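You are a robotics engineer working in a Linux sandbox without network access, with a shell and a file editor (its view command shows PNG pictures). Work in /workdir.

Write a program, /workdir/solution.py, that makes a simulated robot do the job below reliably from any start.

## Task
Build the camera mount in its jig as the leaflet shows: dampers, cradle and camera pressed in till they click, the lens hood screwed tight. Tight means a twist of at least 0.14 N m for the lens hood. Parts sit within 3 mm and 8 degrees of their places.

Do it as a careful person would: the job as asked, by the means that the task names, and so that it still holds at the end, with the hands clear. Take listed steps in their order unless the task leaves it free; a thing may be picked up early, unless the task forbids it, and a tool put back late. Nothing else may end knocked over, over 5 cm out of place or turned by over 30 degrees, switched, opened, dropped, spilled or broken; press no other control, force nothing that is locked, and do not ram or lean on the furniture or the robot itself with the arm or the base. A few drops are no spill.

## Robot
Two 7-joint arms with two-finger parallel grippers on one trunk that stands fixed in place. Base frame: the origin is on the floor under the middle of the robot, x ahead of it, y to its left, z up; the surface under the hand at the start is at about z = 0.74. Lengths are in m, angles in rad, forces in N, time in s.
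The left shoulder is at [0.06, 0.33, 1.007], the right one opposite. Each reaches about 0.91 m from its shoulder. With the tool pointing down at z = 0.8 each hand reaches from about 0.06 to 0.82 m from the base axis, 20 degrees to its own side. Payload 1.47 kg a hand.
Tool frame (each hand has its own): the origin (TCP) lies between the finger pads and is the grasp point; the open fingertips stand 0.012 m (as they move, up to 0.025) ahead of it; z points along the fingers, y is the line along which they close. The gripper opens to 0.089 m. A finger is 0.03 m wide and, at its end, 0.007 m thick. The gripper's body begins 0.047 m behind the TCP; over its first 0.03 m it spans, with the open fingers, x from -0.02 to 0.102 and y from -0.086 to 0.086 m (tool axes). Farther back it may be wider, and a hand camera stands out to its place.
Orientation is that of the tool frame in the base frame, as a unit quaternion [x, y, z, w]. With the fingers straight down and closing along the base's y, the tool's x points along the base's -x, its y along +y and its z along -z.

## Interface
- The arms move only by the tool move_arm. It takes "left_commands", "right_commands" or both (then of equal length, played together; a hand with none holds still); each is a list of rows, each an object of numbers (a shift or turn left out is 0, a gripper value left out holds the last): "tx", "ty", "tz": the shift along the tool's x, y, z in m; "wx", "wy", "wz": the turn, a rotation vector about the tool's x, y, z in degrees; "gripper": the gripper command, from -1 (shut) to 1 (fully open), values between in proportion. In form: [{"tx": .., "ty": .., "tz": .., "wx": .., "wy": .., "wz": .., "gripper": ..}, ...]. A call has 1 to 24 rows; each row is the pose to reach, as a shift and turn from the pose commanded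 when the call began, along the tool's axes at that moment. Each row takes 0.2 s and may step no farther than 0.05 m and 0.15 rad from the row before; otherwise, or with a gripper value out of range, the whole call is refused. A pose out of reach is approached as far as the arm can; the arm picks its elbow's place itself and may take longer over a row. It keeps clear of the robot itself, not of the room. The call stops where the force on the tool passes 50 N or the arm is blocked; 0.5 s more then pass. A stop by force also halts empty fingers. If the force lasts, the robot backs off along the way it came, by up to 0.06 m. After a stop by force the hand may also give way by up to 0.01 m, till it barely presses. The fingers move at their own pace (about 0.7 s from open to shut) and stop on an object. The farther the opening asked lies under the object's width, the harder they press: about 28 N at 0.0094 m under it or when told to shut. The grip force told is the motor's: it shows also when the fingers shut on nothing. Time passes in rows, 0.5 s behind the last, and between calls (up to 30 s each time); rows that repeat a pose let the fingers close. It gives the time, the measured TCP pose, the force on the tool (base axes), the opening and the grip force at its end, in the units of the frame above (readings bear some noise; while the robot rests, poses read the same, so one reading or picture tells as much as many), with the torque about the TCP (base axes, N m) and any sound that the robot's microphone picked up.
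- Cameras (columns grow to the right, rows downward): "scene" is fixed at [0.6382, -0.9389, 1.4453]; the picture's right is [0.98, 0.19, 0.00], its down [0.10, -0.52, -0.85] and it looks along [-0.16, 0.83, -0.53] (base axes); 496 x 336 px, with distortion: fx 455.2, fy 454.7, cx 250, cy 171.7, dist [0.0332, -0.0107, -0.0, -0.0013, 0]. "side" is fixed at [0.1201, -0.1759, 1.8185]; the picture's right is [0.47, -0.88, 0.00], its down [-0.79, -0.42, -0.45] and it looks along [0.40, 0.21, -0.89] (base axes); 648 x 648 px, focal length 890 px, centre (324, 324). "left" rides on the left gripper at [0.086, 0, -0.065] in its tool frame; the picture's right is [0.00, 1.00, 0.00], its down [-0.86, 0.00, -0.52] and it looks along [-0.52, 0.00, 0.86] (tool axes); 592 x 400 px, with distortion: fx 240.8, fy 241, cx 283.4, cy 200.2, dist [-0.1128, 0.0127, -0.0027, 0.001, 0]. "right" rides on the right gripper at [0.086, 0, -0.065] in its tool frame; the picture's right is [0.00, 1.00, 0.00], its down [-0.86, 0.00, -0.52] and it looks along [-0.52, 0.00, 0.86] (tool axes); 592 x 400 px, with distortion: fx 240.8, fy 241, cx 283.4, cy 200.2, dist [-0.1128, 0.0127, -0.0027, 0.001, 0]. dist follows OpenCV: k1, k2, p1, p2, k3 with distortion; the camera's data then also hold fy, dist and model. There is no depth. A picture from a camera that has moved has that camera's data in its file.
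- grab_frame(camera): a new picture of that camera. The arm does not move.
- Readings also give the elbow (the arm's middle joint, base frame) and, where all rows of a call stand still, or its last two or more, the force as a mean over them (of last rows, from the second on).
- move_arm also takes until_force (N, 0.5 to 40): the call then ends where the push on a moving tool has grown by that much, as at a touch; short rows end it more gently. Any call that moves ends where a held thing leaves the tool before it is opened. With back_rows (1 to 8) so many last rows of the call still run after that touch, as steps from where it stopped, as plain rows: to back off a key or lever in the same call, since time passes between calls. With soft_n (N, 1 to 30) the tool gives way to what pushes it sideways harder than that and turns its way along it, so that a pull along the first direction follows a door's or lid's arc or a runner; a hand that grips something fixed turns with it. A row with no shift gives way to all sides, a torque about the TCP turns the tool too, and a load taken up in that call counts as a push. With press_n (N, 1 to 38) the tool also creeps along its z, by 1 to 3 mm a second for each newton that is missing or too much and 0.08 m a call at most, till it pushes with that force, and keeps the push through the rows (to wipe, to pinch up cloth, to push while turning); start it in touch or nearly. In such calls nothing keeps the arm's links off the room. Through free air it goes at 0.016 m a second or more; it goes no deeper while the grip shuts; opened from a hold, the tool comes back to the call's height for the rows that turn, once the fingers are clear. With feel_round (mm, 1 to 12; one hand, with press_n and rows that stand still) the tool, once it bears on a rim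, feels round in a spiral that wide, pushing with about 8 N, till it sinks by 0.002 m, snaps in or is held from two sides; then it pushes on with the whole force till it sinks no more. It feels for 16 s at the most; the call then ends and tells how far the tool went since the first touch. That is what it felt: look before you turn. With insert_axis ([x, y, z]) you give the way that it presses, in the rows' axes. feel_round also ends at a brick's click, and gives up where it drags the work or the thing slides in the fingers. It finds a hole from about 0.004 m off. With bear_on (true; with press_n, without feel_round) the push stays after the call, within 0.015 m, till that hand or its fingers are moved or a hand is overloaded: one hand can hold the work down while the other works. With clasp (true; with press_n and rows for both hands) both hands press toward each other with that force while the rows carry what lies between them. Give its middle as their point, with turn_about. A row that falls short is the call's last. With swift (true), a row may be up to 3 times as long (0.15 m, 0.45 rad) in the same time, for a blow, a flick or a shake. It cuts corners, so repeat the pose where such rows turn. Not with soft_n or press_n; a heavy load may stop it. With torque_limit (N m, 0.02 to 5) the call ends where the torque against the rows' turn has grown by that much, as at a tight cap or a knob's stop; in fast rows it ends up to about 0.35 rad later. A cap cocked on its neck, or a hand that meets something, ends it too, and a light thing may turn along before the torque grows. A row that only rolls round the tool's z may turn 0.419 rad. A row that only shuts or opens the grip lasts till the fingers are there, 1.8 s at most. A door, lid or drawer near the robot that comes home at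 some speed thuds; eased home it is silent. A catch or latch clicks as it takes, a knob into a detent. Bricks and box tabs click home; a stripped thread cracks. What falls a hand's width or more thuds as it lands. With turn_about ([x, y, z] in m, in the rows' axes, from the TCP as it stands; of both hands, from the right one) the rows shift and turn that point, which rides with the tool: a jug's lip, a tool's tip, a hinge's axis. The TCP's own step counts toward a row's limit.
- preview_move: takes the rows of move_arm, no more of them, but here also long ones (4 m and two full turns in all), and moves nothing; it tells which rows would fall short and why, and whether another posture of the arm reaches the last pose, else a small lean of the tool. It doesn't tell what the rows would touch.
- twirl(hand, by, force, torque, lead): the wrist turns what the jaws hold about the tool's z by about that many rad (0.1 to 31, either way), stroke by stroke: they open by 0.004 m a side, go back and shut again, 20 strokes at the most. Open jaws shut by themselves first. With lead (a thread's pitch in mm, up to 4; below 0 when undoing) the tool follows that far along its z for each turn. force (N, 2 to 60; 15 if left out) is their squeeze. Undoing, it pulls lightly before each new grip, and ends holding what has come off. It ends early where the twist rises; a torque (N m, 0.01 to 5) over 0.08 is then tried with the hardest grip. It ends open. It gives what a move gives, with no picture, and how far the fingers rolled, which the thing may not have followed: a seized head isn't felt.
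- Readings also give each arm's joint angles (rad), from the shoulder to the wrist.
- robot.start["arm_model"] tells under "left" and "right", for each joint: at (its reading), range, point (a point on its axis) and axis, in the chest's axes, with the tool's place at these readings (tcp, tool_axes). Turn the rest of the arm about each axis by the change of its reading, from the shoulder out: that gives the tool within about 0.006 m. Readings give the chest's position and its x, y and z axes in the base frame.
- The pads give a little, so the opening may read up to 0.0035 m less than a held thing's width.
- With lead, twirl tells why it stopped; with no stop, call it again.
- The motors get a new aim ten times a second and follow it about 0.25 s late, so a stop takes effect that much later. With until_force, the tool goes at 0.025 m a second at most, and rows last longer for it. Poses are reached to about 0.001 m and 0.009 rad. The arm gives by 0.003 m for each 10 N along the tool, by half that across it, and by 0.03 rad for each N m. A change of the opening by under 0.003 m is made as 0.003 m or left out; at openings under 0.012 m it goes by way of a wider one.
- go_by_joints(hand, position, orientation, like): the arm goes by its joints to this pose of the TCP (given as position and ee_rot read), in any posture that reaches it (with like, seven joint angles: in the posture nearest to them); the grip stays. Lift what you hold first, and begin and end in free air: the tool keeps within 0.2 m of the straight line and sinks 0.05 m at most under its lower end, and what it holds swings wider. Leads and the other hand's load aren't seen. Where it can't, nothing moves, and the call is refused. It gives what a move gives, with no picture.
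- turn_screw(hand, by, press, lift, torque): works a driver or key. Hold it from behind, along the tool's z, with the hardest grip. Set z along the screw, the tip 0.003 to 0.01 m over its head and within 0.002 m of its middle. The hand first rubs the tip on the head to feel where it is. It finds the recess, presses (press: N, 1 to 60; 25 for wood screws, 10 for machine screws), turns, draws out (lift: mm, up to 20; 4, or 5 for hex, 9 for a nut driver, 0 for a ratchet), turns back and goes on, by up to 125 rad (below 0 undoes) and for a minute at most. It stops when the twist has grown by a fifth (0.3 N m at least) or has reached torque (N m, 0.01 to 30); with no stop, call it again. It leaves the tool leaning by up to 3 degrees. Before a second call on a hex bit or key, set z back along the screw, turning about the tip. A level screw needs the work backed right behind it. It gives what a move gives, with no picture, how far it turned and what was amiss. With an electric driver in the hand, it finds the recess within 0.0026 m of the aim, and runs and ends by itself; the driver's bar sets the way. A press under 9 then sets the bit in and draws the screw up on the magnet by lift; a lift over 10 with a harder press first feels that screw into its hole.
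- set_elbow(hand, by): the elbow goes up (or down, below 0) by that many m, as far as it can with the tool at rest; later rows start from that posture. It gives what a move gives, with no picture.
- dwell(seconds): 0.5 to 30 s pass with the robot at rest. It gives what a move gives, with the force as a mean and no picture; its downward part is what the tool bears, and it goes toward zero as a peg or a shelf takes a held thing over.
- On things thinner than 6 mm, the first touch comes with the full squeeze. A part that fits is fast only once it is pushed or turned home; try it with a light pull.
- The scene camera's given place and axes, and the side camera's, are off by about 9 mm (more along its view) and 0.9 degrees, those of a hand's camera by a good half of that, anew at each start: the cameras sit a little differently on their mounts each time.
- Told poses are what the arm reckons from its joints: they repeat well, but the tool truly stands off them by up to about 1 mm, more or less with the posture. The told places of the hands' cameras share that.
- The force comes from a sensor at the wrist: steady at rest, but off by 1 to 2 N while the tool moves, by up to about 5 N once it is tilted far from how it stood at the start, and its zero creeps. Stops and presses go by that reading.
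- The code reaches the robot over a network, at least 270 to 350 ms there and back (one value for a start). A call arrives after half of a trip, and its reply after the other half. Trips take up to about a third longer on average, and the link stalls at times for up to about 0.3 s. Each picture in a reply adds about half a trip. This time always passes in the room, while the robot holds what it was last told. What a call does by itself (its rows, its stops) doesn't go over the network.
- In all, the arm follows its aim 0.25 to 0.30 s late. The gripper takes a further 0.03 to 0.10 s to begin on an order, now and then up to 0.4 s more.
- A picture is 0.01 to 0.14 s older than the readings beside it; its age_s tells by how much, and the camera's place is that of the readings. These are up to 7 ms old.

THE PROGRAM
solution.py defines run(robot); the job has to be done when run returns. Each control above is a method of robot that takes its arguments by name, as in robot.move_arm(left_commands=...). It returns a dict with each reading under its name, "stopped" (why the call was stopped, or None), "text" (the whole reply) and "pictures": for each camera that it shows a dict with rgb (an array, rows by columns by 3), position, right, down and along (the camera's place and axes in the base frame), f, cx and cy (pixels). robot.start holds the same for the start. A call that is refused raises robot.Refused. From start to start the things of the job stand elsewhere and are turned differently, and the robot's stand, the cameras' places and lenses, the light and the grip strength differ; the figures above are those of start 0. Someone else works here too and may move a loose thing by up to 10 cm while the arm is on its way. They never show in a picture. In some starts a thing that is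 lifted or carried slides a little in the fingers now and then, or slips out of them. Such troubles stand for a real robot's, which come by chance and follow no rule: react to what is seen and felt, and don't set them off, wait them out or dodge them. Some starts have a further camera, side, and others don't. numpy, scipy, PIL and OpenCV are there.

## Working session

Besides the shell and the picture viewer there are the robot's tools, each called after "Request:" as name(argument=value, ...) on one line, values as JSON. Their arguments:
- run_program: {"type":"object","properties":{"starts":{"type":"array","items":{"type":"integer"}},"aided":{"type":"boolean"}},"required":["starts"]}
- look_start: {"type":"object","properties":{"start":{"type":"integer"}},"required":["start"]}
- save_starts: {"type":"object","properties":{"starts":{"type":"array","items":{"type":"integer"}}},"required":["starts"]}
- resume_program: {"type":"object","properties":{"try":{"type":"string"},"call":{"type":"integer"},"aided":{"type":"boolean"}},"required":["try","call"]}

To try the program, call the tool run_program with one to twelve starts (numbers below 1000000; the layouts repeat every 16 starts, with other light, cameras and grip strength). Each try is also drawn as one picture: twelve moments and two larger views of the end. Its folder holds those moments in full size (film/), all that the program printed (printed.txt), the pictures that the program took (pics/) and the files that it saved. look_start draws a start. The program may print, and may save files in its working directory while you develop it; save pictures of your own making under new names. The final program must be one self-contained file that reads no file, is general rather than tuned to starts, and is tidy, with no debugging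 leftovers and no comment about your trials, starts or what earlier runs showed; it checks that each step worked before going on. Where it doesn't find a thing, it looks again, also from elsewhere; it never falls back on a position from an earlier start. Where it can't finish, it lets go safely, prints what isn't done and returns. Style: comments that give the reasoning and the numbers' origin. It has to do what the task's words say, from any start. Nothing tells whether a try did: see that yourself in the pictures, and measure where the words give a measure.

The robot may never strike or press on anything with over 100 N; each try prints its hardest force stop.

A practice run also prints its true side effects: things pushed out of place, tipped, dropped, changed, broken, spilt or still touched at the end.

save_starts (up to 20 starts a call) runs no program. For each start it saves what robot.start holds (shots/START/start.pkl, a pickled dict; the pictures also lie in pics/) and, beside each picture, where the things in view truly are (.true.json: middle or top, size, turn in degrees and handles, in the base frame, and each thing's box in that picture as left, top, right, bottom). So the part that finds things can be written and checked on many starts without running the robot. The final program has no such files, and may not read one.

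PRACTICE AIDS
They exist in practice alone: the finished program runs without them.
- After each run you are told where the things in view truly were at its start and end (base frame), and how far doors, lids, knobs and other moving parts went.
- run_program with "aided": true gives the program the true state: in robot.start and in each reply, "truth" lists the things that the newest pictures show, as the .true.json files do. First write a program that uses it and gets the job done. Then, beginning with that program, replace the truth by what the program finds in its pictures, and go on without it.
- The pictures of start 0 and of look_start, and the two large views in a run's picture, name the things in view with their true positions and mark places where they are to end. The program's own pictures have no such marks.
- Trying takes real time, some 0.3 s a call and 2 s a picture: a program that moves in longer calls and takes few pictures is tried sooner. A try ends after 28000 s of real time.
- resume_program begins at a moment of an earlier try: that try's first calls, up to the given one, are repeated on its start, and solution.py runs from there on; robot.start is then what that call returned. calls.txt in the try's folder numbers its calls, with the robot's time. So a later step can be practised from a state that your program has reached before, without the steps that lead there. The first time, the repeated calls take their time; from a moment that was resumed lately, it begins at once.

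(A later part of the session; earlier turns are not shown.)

```bash
cd /workdir && cat dev/p0_head.py dev/p1_arm.py dev/p1b_shapes.py
```

```text
"""Build the mapping-camera mount in its jig: four dampers, cradle, camera, lens hood.

Each hand camera is first calibrated on the hanger plate.  Every part is then found by
colour and shape, measured by fitting its model to close pictures, gripped with a grasp
that is checked for reach and clearance, measured again in the hand, and pressed home
(or screwed tight) under force control.  Lengths are in m, forces in N, angles in degrees
unless they are joint angles; poses are 4 x 4 matrices in the base frame.
"""
import functools
import itertools
from dataclasses import dataclass, replace

import cv2
import numpy as np
from scipy import ndimage
from scipy.spatial.transform import Rotation

MM = 0.001
UP = np.array([0.0, 0.0, 1.0])
SIDE = {"left": 1, "right": -1}
OTHER = {"left": "right", "right": "left"}


class Setback(Exception):
    """A step went wrong in a way that looking again and retrying may mend."""


# ---------------------------------------------------------------- poses

def pose(position=(0, 0, 0), rotation=np.eye(3)):
    T = np.eye(4)
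    T[:3, :3], T[:3, 3] = rotation, position
    return T


def inv(T):
    return pose(-T[:3, :3].T @ T[:3, 3], T[:3, :3].T)


def apply(T, points):
    return np.asarray(points) @ T[:3, :3].T + T[:3, 3]


def moved(T, pieces):
    return [apply(T, piece) for piece in pieces]


def shifted(T, by):
    return pose(T[:3, 3] + by, T[:3, :3])


def unit(v):
    return v / np.maximum(np.linalg.norm(v, axis=-1, keepdims=True), 1e-12)


def rot(vector):
    """Rotation matrix of a rotation vector in rad."""
    return cv2.Rodrigues(np.array(vector, float))[0]


def rotvec(R):
    return Rotation.from_matrix(R).as_rotvec()


def about(axis, degrees):
    return rot(np.radians(degrees) * np.eye(3)["xyz".index(axis)])


def swing(a, b):
    """The least rotation that takes the unit vector a to b."""
    axis = np.cross(a, b)
    if np.linalg.norm(axis) < 1e-9:
        axis = np.cross(a, np.eye(3)[np.argmin(np.abs(a))])
    return rot(unit(axis) * np.arccos(np.clip(a @ b, -1, 1)))


def angle(a, b):
    return np.degrees(np.arccos(np.clip(unit(a) @ unit(b), -1, 1)))


def near(A, B, distance, degrees):
    miss = inv(A) @ B
    return np.linalg.norm(miss[:3, 3]) < distance and np.linalg.norm(rotvec(miss[:3, :3])) < np.radians(degrees)


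def wrap(degrees, period=360):
    return (degrees + period / 2) % period - period / 2


DOWN = np.diag([-1.0, 1.0, -1.0])   # fingers down, closing along y, hand camera toward the robot


def attitude(yaw, pitch=0):
    """The tool pointing down, turned by yaw and pitched about its closing line (> 0: camera side up)."""
    return about("z", yaw) @ DOWN @ about("y", pitch)


def yaw_and_lean(R):
    """Split a tool orientation into a yaw and the lean (rotation vector) that rides with it."""
    level = swing(R[:, 2], -UP) @ R @ DOWN
    yaw = np.degrees(np.arctan2(level[1, 0], level[0, 0]))
    return yaw, rotvec(about("z", -yaw) @ R @ DOWN)


def between(A, B, turn, s):
    """The pose a share s of the way from A to B, with the yaw changing by `turn` in all."""
    (yaw, lean_a), (_, lean_b) = yaw_and_lean(A[:3, :3]), yaw_and_lean(B[:3, :3])
    R = about("z", yaw + s * turn) @ rot(lean_a + s * (lean_b - lean_a)) @ DOWN
    return pose(A[:3, 3] + s * (B[:3, 3] - A[:3, 3]), R)


# ---------------------------------------------------------------- the arms

FULL_GAP = 0.0888                       # what the open fingers read


def fingertip(gap):
    """How far the fingertips stand ahead of the TCP: 12 mm open, 25 mm at most.

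    They swing on links 55 mm long, which stand parallel to the tool at a gap of 18 mm.
    """
    return np.sqrt(0.055 ** 2 - (gap / 2 - 0.009) ** 2) - 0.030


def camera_pose(picture):
    axes = np.array([picture[key] for key in ("right", "down", "along")]).T
    return pose(picture["position"], Rotation.from_matrix(axes).as_matrix())


class Arm:
    """One arm: its kinematics, its readings and its moves."""

    def __init__(self, robot, name):
        self.robot, self.name, self.side = robot, name, SIDE[name]
        self.reply = robot.start
        model, chest = robot.start["arm_model"][name], np.array(robot.start["chest position"])
        self.q0 = np.array(model["at"])
        self.points = np.array(model["point"]) + chest
        self.axes = unit(np.array(model["axis"]))
        self.tool0 = pose(model["tcp"] + chest, Rotation.from_matrix(np.array(model["tool_axes"]).T).as_matrix())
        self.shoulder = self.points[0]
        self.clicked = self.popped = False      # whether a part was heard to click in, or to pop out
        self.told_mount = inv(self.tool) @ camera_pose(robot.start["pictures"][name])
        self.mount = self.told_mount    # the camera's place on the hand, till it is calibrated
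        self.table_colour = None
        self.parked = False
        self.load = None                # the part in the fingers

    # -- readings

    def read(self, key):
        return np.array(self.reply[f"{self.name}_{key}"], float)

    @property
    def tool(self):
        return pose(self.read("position"), Rotation.from_quat(self.read("ee_rot")).as_matrix())

    @property
    def joints(self):
        return self.read("joint angles")

    @property
    def gap(self):
        return float(self.read("finger_gap"))

    @property
    def force(self):
        return self.read("mean force" if f"{self.name}_mean force" in self.reply else "wrist_force")

    # -- kinematics

    def forward(self, q):
        """The tool's pose and each joint's point and axis at the joint angles q."""
        R, t = np.eye(3), np.zeros(3)
        points, axes = np.empty((7, 3)), np.empty((7, 3))
        for i, change in enumerate(q - self.q0):
            points[i], axes[i] = R @ self.points[i] + t, R @ self.axes[i]
            R = R @ rot(self.axes[i] * change)
            t = points[i] - R @ self.points[i]
        return pose(t, R) @ self.tool0, points, axes

    def jacobian(self, q):
        T, points, axes = self.forward(q)
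        return T, np.vstack([np.cross(axes, T[:3, 3] - points).T, axes.T])

    def bearing(self, T):
        return np.degrees(np.arctan2(T[1, 3] - self.shoulder[1], T[0, 3] - self.shoulder[0]))

    def roll(self, T):
        """How far the hand is turned from having its camera on the far side, where joint 7 reads 0."""
        return wrap(yaw_and_lean(T[:3, :3])[0] - self.bearing(T) - 180)

    def stretch(self, T):
        """From the shoulder to the wrist, which lies 0.247 behind the TCP; the straight arm has 0.724."""
        return np.linalg.norm(T[:3, 3] - 0.247 * T[:3, 2] - self.shoulder)

    def strain(self, T):
        """A cost: 1 for each 90 degrees of roll, 15 mm near full stretch or 10 degrees across the chest."""
        return (abs(self.roll(T)) / 90 + max(0, self.stretch(T) - 0.68) / 0.015
                + max(0, -self.side * self.bearing(T) - 35) / 10)

    def posture(self, T):
        """Joint angles that reach T with the elbow straight up (joint 3 at 0), or None.

        The bounds keep 7 mm short of the stretched arm (joint 4), away from the straight
        wrist (joint 6) and 0.2 rad inside the roll's range: at that limit the arm would
        swing its elbow far round, toward the robot itself.
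        """
        if self.stretch(T) > 0.72:
            return None
        q = np.r_[-self.side * np.radians(self.bearing(T)), 0.5, 0, 1.6, 0, 1.1, self.side * np.radians(self.roll(T))]
        free = [0, 1, 3, 4, 5, 6]
        for _ in range(25):
            now, J = self.jacobian(q)
            miss = np.r_[T[:3, 3] - now[:3, 3], rotvec(T[:3, :3] @ now[:3, :3].T)]
            if np.abs(miss).max() < 2e-4:
                q[6] = (q[6] + np.pi) % (2 * np.pi) - np.pi
                easy = 0.65 < q[3] < 2.75 and abs(q[4]) < 1.9 and 0.35 < q[5] < 2.7 and abs(q[6]) < 2.85
                return q if easy else None
            J = J[:, free]
            step = np.linalg.solve(J.T @ J + 1e-5 * np.eye(6), J.T @ miss)
            q[free] += step / max(1, np.abs(step).max() / 0.4)
        return None

    def turn_between(self, A, roll, B):
        """The change of yaw from A (reached with joint 7 at `roll`) to B that stays within its range."""
        q = self.posture(B)
        change = wrap(yaw_and_lean(B[:3, :3])[0] - yaw_and_lean(A[:3, :3])[0])
        if q is None:
            return change
        wanted = self.side * np.degrees(q[6] - roll) + self.bearing(B) - self.bearing(A)
        return wanted + wrap(change - wanted)

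    def viewpoint(self, target, yaw, pitch, distance, above, aside=0.0):
        """The tool pose that puts a target `distance` from the camera, `above` (degrees) and `aside` off its axis."""
        R = attitude(yaw, pitch)
        return pose(target - R @ apply(self.mount, about("x", above) @ [aside, 0, distance]), R)

    # -- moves

    def call(self, control, **arguments):
        self.reply = getattr(self.robot, control)(**arguments)
        self.parked = False
        self.clicked |= "snap" in str(self.reply.get("heard"))
        self.popped |= "pop" in str(self.reply.get("heard"))
        return self.reply["stopped"]

    def unhindered(self, stopped, expected=None):
        """Any stop but the expected one is a setback: a bump, or a part that left the fingers."""
        if stopped and not (expected and expected in stopped):
            raise Setback(f"the {self.name} arm was stopped ({stopped})")

    def rows(self, steps, **options):
        """Play poses that are given relative to the commanded pose; returns why the call stopped."""
        rows = [dict(zip(("tx", "ty", "tz", "wx", "wy", "wz"),
                         map(float, np.r_[S[:3, 3], np.degrees(rotvec(S[:3, :3]))]))) for S in steps]
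        return self.call("move_arm", **{self.name + "_commands": rows}, **options)

    def nudge(self, by, step=2 * MM, **options):
        """Shift the commanded pose (base axes), whatever load bends the arm at the moment."""
        by = self.tool[:3, :3].T @ by
        n = int(np.clip(np.ceil(np.linalg.norm(by) / step), 1, 22))
        return self.rows([pose(by * min(i / n, 1)) for i in range(1, n + 3)], **options)

    def feel(self, by, step=2 * MM):
        """Shift slowly and stop at a touch (3.5 N: the moving sensor errs by 2); tells whether there was one."""
        stopped = self.nudge(by, step, until_force=3.5)
        self.unhindered(stopped, "as was asked")
        return bool(stopped)

    def line(self, goal, step=0.035):
        """Go straight to a pose through free air, easing in and out.

        An arm that starts out bent by a load misses by that bend, so it may take a second go.
        """
        for _ in range(2):
            start = origin = self.tool
            turn = self.turn_between(start, self.joints[6], goal)
            lean = np.linalg.norm(yaw_and_lean(goal[:3, :3])[1] - yaw_and_lean(start[:3, :3])[1])
            # Rows may step 0.05 m and 0.15 rad; a call holds 24 rows and here stays under half a turn.
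            n = 1 + int(max(np.linalg.norm(goal[:3, 3] - start[:3, 3]) / step, (abs(np.radians(turn)) + lean) / 0.14))
            shares = np.cumsum(np.r_[0.5, np.ones(n - 1), 0.5]) / n
            for part in np.array_split(shares, len(shares) // 21 + 1):
                path = [between(start, goal, turn, s) for s in part]
                self.unhindered(self.rows([inv(origin) @ T for T in path]))
                origin = path[-1]
            if near(self.tool, goal, 6 * MM, 3.5):
                return
        raise Setback(f"the {self.name} arm fell short of its goal")

    def settle(self, goal):
        """Make up a small miss.  The joints move in steps worth about 1 mm, so less than 0.7 mm is let be."""
        for _ in range(2):
            if not near(self.tool, goal, 0.7 * MM, 0.6):
                self.line(goal, 0.01)

    def grip(self, gap):
        """Open to that gap; 0 shuts with the full squeeze."""
        command = float(np.clip(2 * gap / FULL_GAP - 1, -1, 1))
        self.call("move_arm", **{self.name + "_commands": [{"gripper": command}]})

    def by_joints(self, goal):
        """Go to a pose and into the easy posture for it, whatever posture the arm has drifted into."""
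        self.unhindered(self.call("go_by_joints", hand=self.name, position=goal[:3, 3].tolist(),
                                  orientation=Rotation.from_matrix(goal[:3, :3]).as_quat().tolist(),
                                  like=self.posture(goal).tolist()))

    def lift_elbow(self):
        """The arm picks its elbow's place itself, and lets it sink bit by bit as the hand rolls to and fro.

        Joint 3 tells how far it has swung to the side; it is put back up from 65 degrees on.
        """
        if abs(np.sin(self.joints[2])) > 0.9:
            self.call("set_elbow", hand=self.name, by=0.2)

    def look(self):
        """A picture, with the tool's pose at that moment; the camera's place follows from the calibration."""
        picture = self.robot.grab_frame(camera=self.name)["pictures"][self.name]
        return View(picture, self, camera_pose(picture) @ inv(self.told_mount))


# ---------------------------------------------------------------- shapes
# A solid is a list of convex pieces, each given by its corner points.  The sizes (in mm
# here) are measured from pictures; a part's frame has its origin in its middle, z up.

def block(xs, corners):
    return np.array([(x, y, z) for x in xs for y, z in corners]) * MM


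def prism(outline, low, high):
    return np.vstack([np.c_[outline, np.full(len(outline), z)] for z in (low, high)]) * MM


def slab(length, width, low, high, corner=0.0):
    turn = np.radians([q * 90 + a for q in range(4) for a in (np.linspace(0, 90, 6) if corner else [45])])
    way = np.c_[np.cos(turn), np.sin(turn)]
    signs = np.repeat([[1, 1], [-1, 1], [-1, -1], [1, -1]], len(turn) // 4, axis=0)
    return prism(signs * [length / 2 - corner, width / 2 - corner] + corner * way, low, high)


def lathed(*profile):
    """A round piece from (radius, height) pairs."""
    turn = np.arange(32) * np.pi / 16
    return np.vstack([np.c_[r * np.cos(turn), r * np.sin(turn), np.full(32, z)] for r, z in profile]) * MM


BALL, COLLAR = -2.5, 7                  # heights of a damper's ball and of its upper collar's top
DAMPER = [lathed((3.2, -20), (3.2, -12)), lathed((7.3, -12), (7.3, -10)),
          lathed(*[(9.2 * np.cos(a), BALL + 9.5 * np.sin(a)) for a in np.linspace(-0.8, 0.8, 7)]),
          lathed((7.3, 5), (7.3, COLLAR)), lathed((3.5, COLLAR), (3.5, 14.5), (2, 19.5))]
CRADLE = [slab(108, 58, -6.5, -3.5, 7), slab(64, 46, -3.5, 6.5)]
BODY, BODY_TOP = [slab(57.6, 39.6, -26, 8)], [slab(57.6, 39.6, 7.9, 8)]
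BARREL, NOSE, LENS = [lathed((17.3, 8), (17.3, 22))], [lathed((15, 22), (15, 26))], [lathed((12.4, 26))]
HOOD = [lathed((19.3, -9), (20.3, 9))]  # its shaded foot shows a little narrower than it is
PLATE = [slab(122, 78, -4, 0, 9)]       # its frame lies on its top face
CLAMPS = [slab(72, 100, -20, 2), slab(144, 56, -20, 2)]     # where the jig hides the plate's edge
JIG = CLAMPS + [slab(123, 79, -20, 0, 9), slab(171, 117, -26, -19.5)]       # with the plate in it
PLATE_HEIGHT = 25.5 * MM
# The leaflet is a tent; its frame lies in the middle of its front foot, x pointing back.
LEAFLET = [np.array([(x, y, z) for y in (-210, 210) for x, z in ((0, 0), (128, 265), (189, 0))]) * MM]


def leaflet_steps(swell):
    """The leaflet as a stair of boxes, `swell` mm larger all round."""
    return [block((z * 128 / 265 - swell, 189 + swell), list(itertools.product((-210 - swell, 210 + swell),
                                                                               (0, z + 10 + swell))))
            for z in range(0, 265, 10)]


def fingers(gap, swell=0.0):
    """Both fingers with their links in the tool frame, tips first, `swell` mm larger all round."""
    tip, half = fingertip(gap) / MM, gap / 2 / MM
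    return [block((-15 - swell, 15 + swell),
                  [(side * (half + y), tip + z) for y, z in ((-swell, front + swell), (a + swell, front + swell),
                                                              (b + swell, back), (-swell, back))])
            for front, back, a, b in ((0, -18, 7.3, 7.3), (-18, -41, 8.2, 8.2), (-41, -52, 15, 20), (-52, -72, 27, 42))
            for side in (-1, 1)]


# Behind the fingers: the linkage's root, the body with the wrist, the hand camera and its arm.
HAND = [block(xs, [(y, z) for y in (-half, half) for z in zs])
        for xs, half, zs in (((-20, 20), 62, (-58, -85)), ((-40, 40), 62, (-85, -160)), ((-62, 45), 45, (-140, -260)),
                             ((62, 109), 22, (-45, -95)), ((40, 109), 14, (-95, -175)))]


def skin(pieces, spacing):
    """Points all over the boxes that bound the pieces."""
    points = []
    for piece in pieces:
        ticks = [np.linspace(a, b, int((b - a) / spacing) + 2) for a, b in zip(piece.min(0), piece.max(0))]
        grid = np.stack(np.meshgrid(*ticks, indexing="ij"), -1)
        shell = np.ones(grid.shape[:3], bool)
        shell[1:-1, 1:-1, 1:-1] = False
        points.append(grid[shell])
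    return np.vstack(points)


@functools.lru_cache
def hand_skin(gap_mm):
    return np.vstack([skin(fingers(gap_mm * MM), 4 * MM), skin(HAND, 9 * MM)])
```

```bash
cd /workdir && cat dev/p2_view.py dev/probe11.py dev/p6_dbg.py
```

```text
# ---------------------------------------------------------------- pictures

def disc(radius):
    return cv2.getStructuringElement(cv2.MORPH_ELLIPSE, (2 * int(radius) + 1,) * 2)


class View:
    """A hand camera's picture, with its geometry and its colours told apart."""

    def __init__(self, picture, arm, tool):
        self.arm, self.tool, self.gap = arm, tool, arm.gap
        self.focal, self.centre = np.array([picture["f"], picture["fy"]]), np.array([picture["cx"], picture["cy"]])
        self.dist = np.array(picture["dist"], float)
        self.size = np.array(picture["rgb"].shape[1::-1])
        self.maps = self.colour_maps(picture["rgb"].astype(np.float32))
        self.fingers = moved(self.tool, fingers(self.gap, 0.7))
        self.hand = self.mask(moved(self.tool, fingers(self.gap, 4)))
        self.hand[350:] = True          # the palm

    def colour_maps(self, rgb):
        """Maps that are near 0 on the table and near 1 on what they are named for.

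        Colours are taken relative to the table's, which takes out exposure and colour cast.
        In ln(red / blue) the camera's body then reads 0.07, paper 0.11, the fixtures 0.17.
        A damper has 0.68 more blue than red; the plate is 0.3 as light as the table.
        """
        smooth = cv2.GaussianBlur(rgb, (0, 0), 1.0)
        above_fingers = smooth[:240:3, ::3].reshape(-1, 3) + 1
        if self.arm.table_colour is not None:           # in close pictures, other things may outweigh the table
            ratio = above_fingers / self.arm.table_colour
            alike = (np.ptp(np.log(ratio), axis=1) < 0.05) & (ratio[:, 1] > 0.6)
            above_fingers = above_fingers[alike] if alike.mean() > 0.1 else self.arm.table_colour[None]
        self.arm.table_colour = np.median(above_fingers, axis=0)
        r, g, b = np.moveaxis(rgb / self.arm.table_colour, 2, 0)
        warmth = np.log((smooth[..., 0] / self.arm.table_colour[0] + 0.03)
                        / (smooth[..., 2] / self.arm.table_colour[2] + 0.03))
        light = (r + g + b) / 3
        return {"blue": np.maximum(b - r, 0) / 0.68, "red": np.maximum(np.minimum(r - b, r + 2 * b - 3 * g), 0),
                "orange": np.maximum(np.minimum(r - b, 3 * (g - b)) - 0.1, 0), "dark": (1 - light) / 0.7,
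                "light": light, "warmth": warmth, "pale": np.minimum(np.abs(warmth), 0.1) / 0.1}

    @property
    def camera(self):
        return self.tool @ self.arm.mount

    @property
    def eye(self):
        return self.camera[:3, 3]

    def pinhole(self, points):
        P = apply(inv(self.camera), points)
        return P[..., :2] / np.maximum(P[..., 2:], 1e-3)

    def project(self, points):
        """Pixels of points; those beyond the lens's field land far outside the picture."""
        x, y = np.moveaxis(self.pinhole(points), -1, 0)
        k1, k2, p1, p2, k3 = self.dist
        r = np.minimum(x * x + y * y, 5)
        scale = 1 + r * (k1 + r * (k2 + r * k3))
        return self.centre + self.focal * np.stack([x * scale + 2 * p1 * x * y + p2 * (r + 2 * x * x),
                                                    y * scale + 2 * p2 * x * y + p1 * (r + 2 * y * y)], -1)

    def rays(self, pixels):
        """Unit directions of sight, in the base frame."""
        pixels = np.asarray(pixels, float)
        flat = cv2.undistortPointsIter(((pixels - self.centre) / self.focal).reshape(-1, 1, 2), np.eye(3), self.dist,
                                       None, None, (cv2.TERM_CRITERIA_COUNT, 25, 0)).reshape(-1, 2)
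        return unit(np.c_[flat, np.ones(len(flat))] @ self.camera[:3, :3].T).reshape(pixels.shape[:-1] + (3,))

    def inside(self, pixels, margin=3):
        return ((pixels > margin) & (pixels < self.size - 1 - margin)).all(-1)

    @staticmethod
    def sample(image, pixels, order=1):
        return ndimage.map_coordinates(image, [pixels[..., 1], pixels[..., 0]], order=order, mode="nearest")

    def hulls(self, pieces):
        """For each convex piece, the corners that bound it in this view, in order, and their pinhole coordinates.

        What lies behind the camera, or less than 20 mm before it, is cut off.
        """
        for piece in pieces:
            depth = apply(inv(self.camera), piece)[:, 2:] - 0.02
            front = depth[:, 0] > 0
            if front.any():
                a, b = piece[front][:, None], depth[front][:, None]
                cuts = a + (piece[~front] - a) * b / (b - depth[~front])
                piece = np.vstack([piece[front], cuts.reshape(-1, 3)])
                flat = self.pinhole(piece)
                order = cv2.convexHull(flat.astype(np.float32), returnPoints=False)[:, 0]
                yield piece[order], flat[order]

    def covers(self, pieces, points, margin=0.0):
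        """Which points lie, in the picture, within any of the pieces or `margin` pixels round them."""
        flat, covered = self.pinhole(points), np.zeros(np.shape(points)[:-1], bool)
        for _, corners in self.hulls(pieces):
            outward = unit(np.roll(corners, -1, 0) - corners) @ [[0, -1], [1, 0]]
            covered |= (flat @ outward.T - (corners * outward).sum(1)).max(-1) < margin / self.focal[0]
        return covered

    def mask(self, pieces, margin=0):
        """The pixels that the pieces fill, and `margin` more round them."""
        filled = np.zeros(self.size[::-1], np.uint8)
        for corners, _ in self.hulls(pieces):
            # Straight edges are bent by the lens, so each is drawn in eight parts.
            rim = np.linspace(corners, np.roll(corners, -1, 0), 8, endpoint=False, axis=1).reshape(-1, 3)
            cv2.fillPoly(filled, [np.clip(np.round(self.project(rim)), -3e4, 3e4).astype(np.int32)], 1)
        return cv2.dilate(filled, disc(margin)) > 0

    def pixel(self, level):
        """The size in mm of a pixel on that level."""
        return (self.eye[2] - level) / self.focal[0] / MM

    def tallest(self, level):
        """For each pixel, how tall (mm) a thing of its colour can be.

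        Those are the fixtures, the hood, a damper or the cradle, and the camera.  The blur drops
        thin fringes of mixed colour and narrow shadows, which would pass for the camera's grey and black.
        """
        warmth, light, tall = self.maps["warmth"], self.maps["light"], np.zeros(self.size[::-1], np.float32)
        grey = ((warmth > 0.045) & (warmth < 0.125)) | ((light < 0.46) & (np.abs(warmth) < 0.35))
        for height, blur, mask in ((14, 1, warmth > 0.06), (19, 0.3, self.maps["orange"] > 0.3),
                                   (41, 0.3, (self.maps["red"] > 0.3) | (self.maps["blue"] > 0.35)),
                                   (53, 3.5 / self.pixel(level), grey)):
            mask = (cv2.GaussianBlur(mask.astype(np.float32), (0, 0), blur) > 0.6).astype(np.uint8)
            tall[cv2.morphologyEx(mask, cv2.MORPH_CLOSE, disc(2.5 * blur)) > 0] = height
        return tall

    def outline(self, pieces, hiding=()):
        """Points every 2 pixels along a solid's outline, with their pixels and outward normals there."""
        points, tangents = [np.empty((0, 3))], [np.empty((0, 3))]
        for i, (corners, flat) in enumerate(self.hulls(pieces)):
            steps = np.roll(corners, -1, 0) - corners
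            lengths = np.minimum(np.linalg.norm(np.roll(flat, -1, 0) - flat, axis=1) * self.focal[0], 2000)
            along = np.interp(np.arange(1, lengths.sum(), 2), np.r_[0, np.cumsum(lengths)], np.arange(len(flat) + 1))
            side = along.astype(int)
            spots = corners[side] + steps[side] * (along - side)[:, None]
            free = ~self.covers(pieces[:i] + pieces[i + 1:], spots, 0.5) & ~self.covers(hiding, spots, 2)
            points.append(spots[free])
            tangents.append(unit(steps[side][free]))
        points, tangents = np.vstack(points), np.vstack(tangents)
        seen = self.inside(self.project(points))
        points, pixels = points[seen], self.project(points[seen])
        return points, pixels, unit(self.project(points + 0.1 * MM * tangents[seen]) - pixels) @ [[0, -1], [1, 0]]

    def edges(self, name, pixels, normals, reach):
        """How far along each normal the map falls most steeply, and that slope (per pixel)."""
        t = np.arange(-reach - 2, reach + 2.1, 0.5)
        profile = self.sample(self.maps[name], pixels[:, None] + t[:, None] * normals[:, None])
        slope = -2 * ndimage.gaussian_filter1d(profile, 1.5, axis=1, order=1)
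        best = 4 + (slope * np.exp(-0.3 * (t / reach) ** 2))[:, 4:-4].argmax(1)
        a, b, c = (slope[np.arange(len(best)), best + k] for k in (-1, 0, 1))
        return t[best] + 0.5 * np.clip((a - c) / np.minimum(2 * (a - 2 * b + c), -1e-9), -1, 1), b


def fit(layers, views, T, spread, axes=np.eye(3), reach=8, calibrate=False):
    """Move a model from the pose T till its outlines lie on the edges in the pictures.

    Each layer is (map's name, pieces, pieces that hide them).  `spread` is how far off T may
    be: three shifts (mm) and three turns (degrees) about `axes`; edges are sought `reach`
    pixels far.  With `calibrate`, the camera's place on the hand is fitted too, helped by
    the fingertips' outlines.  Returns the pose and the share of the outline that lies
    within a pixel of an edge.
    """
    arm, mount = views[0].arm, views[0].arm.mount
    # After the pose: the blur's pull on all edges (pixels), the mount, the fingers' play (pixels).
    sigma = np.r_[np.multiply(spread[:3], MM), np.radians(spread[3:]), 0.2, [6 * MM] * 3, [0.01] * 3, 2.0]
    x = np.zeros(14 if calibrate else 7)

    def placed(x):
        change = x * sigma[:len(x)]
        if calibrate:
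            arm.mount = mount @ pose(change[7:10], rot(change[10:13]))
        return pose(T[:3, 3] + axes @ change[:3], rot(axes @ change[3:6]) @ T[:3, :3])

    def misses(x):
        P, result = placed(x), []
        for view, on_model, points, found, normals in marks:
            pixels = view.project(apply(P, points) if on_model else points)
            if not on_model:
                pixels[:, 0] += np.sign(pixels[:, 0] - view.centre[0]) * x[13] * sigma[13]
            result.append(((pixels - found) * normals).sum(1) + x[6] * sigma[6])
        return np.concatenate(result)

    for span in (reach, reach * 0.7, reach * 0.4 + 1, 2.5, 2):      # ever nearer, as the model closes in
        P, marks, total = placed(x), [], 0
        for view in views:
            outlines = [(True, name, moved(P, pieces), moved(P, hiding) + view.fingers)
                        for name, pieces, hiding in layers]
            if calibrate and span <= 6:
                # Rounded off, the fingertips show 1.4 mm shorter and 1.3 mm farther apart than their blocks.
                hand = moved(view.tool @ pose([0, 0, -1.4 * MM]), fingers(view.gap + 1.3 * MM))
                outlines.append((False, "dark", hand[:2], hand[2:]))
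            for on_model, name, pieces, hiding in outlines:
                points, pixels, normals = view.outline(pieces, hiding)
                offset, slope = view.edges(name, pixels, normals, span)
                found, clear = pixels + offset[:, None] * normals, slope > 0.04     # twice the grain's
                points = apply(inv(P), points) if on_model else points
                marks.append((view, on_model, points[clear], found[clear], normals[clear]))
                total += len(points)
        for _ in range(3):
            r = misses(x)
            if len(r) < 6:
                return placed(0 * x), 0.0
            J = np.array([(misses(x + 1e-3 * step) - r) / 1e-3 for step in np.eye(len(x))]).T
            # Neighbouring points err alike: a view counts as 20 readings good to 0.3 pixels.
            weight = 20 * len(views) / len(r) / 0.3 ** 2 / (1 + (r / (0.5 * span)) ** 2) ** 2
            x = x - np.linalg.solve(J.T @ (J * weight[:, None]) + np.eye(len(x)), J.T @ (weight * r) + x)
    return placed(x), float((np.abs(misses(x)) < 1).sum() / total)

_P=dict(n={},mode=None)
_ins,_press,_drift,_mount,_free=Job.insert,Job.press,Bench.drift,Job.mount,Job.comes_free
_cost={g:g.cost for g in DAMPER_GRASPS}
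def _m(s,kind):
    n=len(s.fitted)
    for i,g in enumerate(DAMPER_GRASPS): g.cost=_cost[g]-(8 if (n,i) in ((2,3),(3,5)) else 0)
    return _mount(s,kind)
def _i(s,arm):
    n=len(s.fitted); k=_P['n'][n]=_P['n'].get(n,0)+1
    _P['mode']='aim' if n in (1,4,5,6) and k==1 else 'deaf' if n in (0,1,4,5) else None
    _w('MODE',n,k,_P['mode']); return _ins(s,arm)
def _d(s,view):
    r=_drift(s,view)
    a=np.random.default_rng(int(_L['t']*10)).uniform(0,6.28)
    return r+(np.array([np.cos(a),np.sin(a),0])*0.006 if _P['mode']=='aim' else 0)
def _p(s,arm,*a):
    r=_press(s,arm,*a)
    if _P['mode']=='deaf' and arm.clicked: arm.clicked=False; _w('DEAF')
    return r
def _f(s,arm,seat):
    r=_free(s,arm,seat); _print(arm.load.kind.name,_P['mode'],'free' if r else 'fast',[t['centre'][2] for t in _L['truth'] or [] if t['name']=='hanger plate']); return r
Job.insert,Job.press,Bench.drift,Job.mount,Job.comes_free=_i,_p,_d,_m,_f


# ================================================================ DEV ONLY: logging by wrapping
import pickle, sys, time, traceback
np.set_printoptions(suppress=True, precision=1, linewidth=200)
_L = dict(views=[], truth=[], job=None, f=open("trace.txt", "w"), n=0, t=0)
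def _w(*a): print(f"[{_L['n']:4d} {_L['t']:6.1f}]", *a, file=_L['f'], flush=True)
_TN = {"damper": "rubber damper", "cradle": "camera cradle", "camera": "mapping camera", "lens hood": "lens hood", "plate": "hanger plate"}
def _err(name, P):
    T = [t for t in _L['truth'] or [] if t['name'] == _TN[name]]
    s = f"{name} at {np.round(P[:3,3]*1e3,1)} tilt {angle(P[:3,2],UP):.1f}"
    if not T: return s
    t = min(T, key=lambda t: np.linalg.norm(np.array(t['centre']) - P[:3, 3]))
    e = (P[:3, 3] - t['centre'] - (UP * .002 if name == 'plate' else 0)) * 1e3
    y = wrap(np.degrees(np.arctan2(P[1, 0], P[0, 0])) - t['yaw'], 180)
    return s + f" ERR {e} truetilt {t['tilt']}" + (f" yaw {y:.1f}" if name in ('cradle', 'camera', 'plate') else '')
def _wrap(cls, name, after=None, before=None):
    old = getattr(cls, name)
    def new(self, *a, **k):
        if before: before(self, *a, **k)
        r = old(self, *a, **k)
        if after: after(self, r, *a, **k)
        return r
    setattr(cls, name, new)
def _called(self, r, control, **k):
    _L['n'] += 1; _L['t'] = self.reply['time_s']
    who = '<'.join(f.name for f in traceback.extract_stack()[-3::-1] if f.name not in ('new', 'rows', 'run', '<module>', '_run', 'advance', 'attempt', '_run_code', '_run_module_as_main'))[:46]
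    ex = {k: v for k, v in self.reply.items() if k in ('heard', 'fingers rolled', 'strokes') or 'short' in k}
    _w(f"   . {self.name[0]} {who} p{np.round(self.tool[:3,3]*1e3,1)} F{self.force} Tz{self.read('torque')[2]} g{self.gap*1e3:.1f} q3 {self.joints[2]:.2f} q7 {self.joints[6]:.2f}", ex or '', ('STOP ' + r[:110]) if r else '')
_wrap(Arm, 'call', _called)
def _look(self):
    r = self.robot.grab_frame(camera=self.name); _L['n'] += 1
    pic = r["pictures"][self.name]; _L['truth'] = r.get('truth')
    tag = '<'.join(f.name for f in traceback.extract_stack()[-2::-1] if f.name not in ('new', 'run', '<module>', '_run', 'advance', 'attempt', '_run_code', '_run_module_as_main'))[:60]
    tool = camera_pose(pic) @ inv(self.told_mount); p = dict(pic); p['rgb'] = cv2.imencode('.png', pic['rgb'])[1]
    _L['views'].append(dict(tag=tag, cam=self.name, pic=p, tool=tool, gap=self.gap, truth=_L['truth'], mount=self.mount, plate=_L['job'].plate,
                            load=self.load and (self.load.kind.name, self.load.place)))
    _w(f"   view {len(_L['views'])-1} {tag}")
    return View(pic, self, tool)
Arm.look = _look
_fit = fit
def fit(layers, views, T, *a, **k):
    P, share = _fit(layers, views, T, *a, **k)
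    who = traceback.extract_stack()[-2].name
    if who != 'best_fit':
        name = next((kd.name for kd in KINDS if kd.layers[0][1] is layers[0][1]), 'plate')
        _w(f"  fit {who} share {share:.2f} moved {(P[:3,3]-T[:3,3])*1e3} turn {np.degrees(rotvec(P[:3,:3]@T[:3,:3].T))}", _err(name, P) if who != 'get_bearings' else P[:3, 3] * 1e3)
    return P, share
def _h(h): return h and f"{h.arm.name} {h.kind.name} grasp {h.kind.grasps.index(h.grasp) if h.grasp in h.kind.grasps else '?'} {h.grasp.use} cost {h.cost:.1f} roll {h.arm.roll(h.tool):.0f} lean {angle(h.tool[:3,2],-UP):.0f}"
_wrap(Bench, 'find', lambda s, P, kind: _w('FOUND', _err(kind.name, P)))
_wrap(Bench, 'take_stock', lambda s, r, *v: _w('STOCK level', round(s.table.level * 1e3, 1), {k.name: [np.round(p * 1e3).tolist() for p in l] for k, l in s.leads.items()}))
_wrap(Job, 'pick', before=lambda s, h: _w('PICK', _h(h)))
_wrap(Job, 'set_down', before=lambda s, h: _w('SETDOWN', _h(h), h and h.place[:3, 3] * 1e3))
_wrap(Job, 'hand_over', before=lambda s, a: _w('HANDOVER'))
_wrap(Job, 'insert', before=lambda s, a: _w('INSERT'))
_wrap(Job, 'screw', before=lambda s: _w('SCREW'))
def _depth(s, arm):
    P = arm.tool @ arm.load.place
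    return min(((P[:3, 3] - (s.plate @ seat)[:3, 3]) * 1e3 for seat in arm.load.kind.seats), key=np.linalg.norm)
_wrap(Job, 'press', lambda s, r, arm, *u: _w('PRESSED', arm.load.kind.name, arm.clicked, round(r*1e3,1), _depth(s, arm)), lambda s, arm, *u: _w('CONTACT', arm.load.kind.name, _depth(s, arm)))
_print = print
def print(*a, **k):
    if 'file' not in k: _w('>>>', *a, (traceback.format_exc()[-700:] if len(a) > 1 and not isinstance(a[1], Setback) else '')); a = (f"[{_L['n']}]",) + tuple(str(x)[:70].replace('\n', '') for x in a)
    if 'file' not in k and 'Setback' in a[1]:
        _L['s'] = _L.get('s', 0) + 1
        if _L['s'] > 5: return
    _print(*a, **k)
_wrap(Bench, '__init__', lambda s, r, robot: _L.update(job=s))
_run = run
def run(robot):
    t = time.process_time()
    try: _run(robot)
    except Exception: print(traceback.format_exc()[-900:].replace('\n', ' | ')[-150:]); _w(traceback.format_exc())
    finally:
        j = _L['job']
        pickle.dump(dict(log=_L['views'], things=[], plate=j.plate, leaflet=j.leaflet, level=j.table.level, loose=j.table.loose.astype(np.uint8)), open('log.pkl', 'wb'))
        print(f"sim {_L['t']:.0f} s, cpu {time.process_time()-t:.0f} s, {len(_L['views'])} views")
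```

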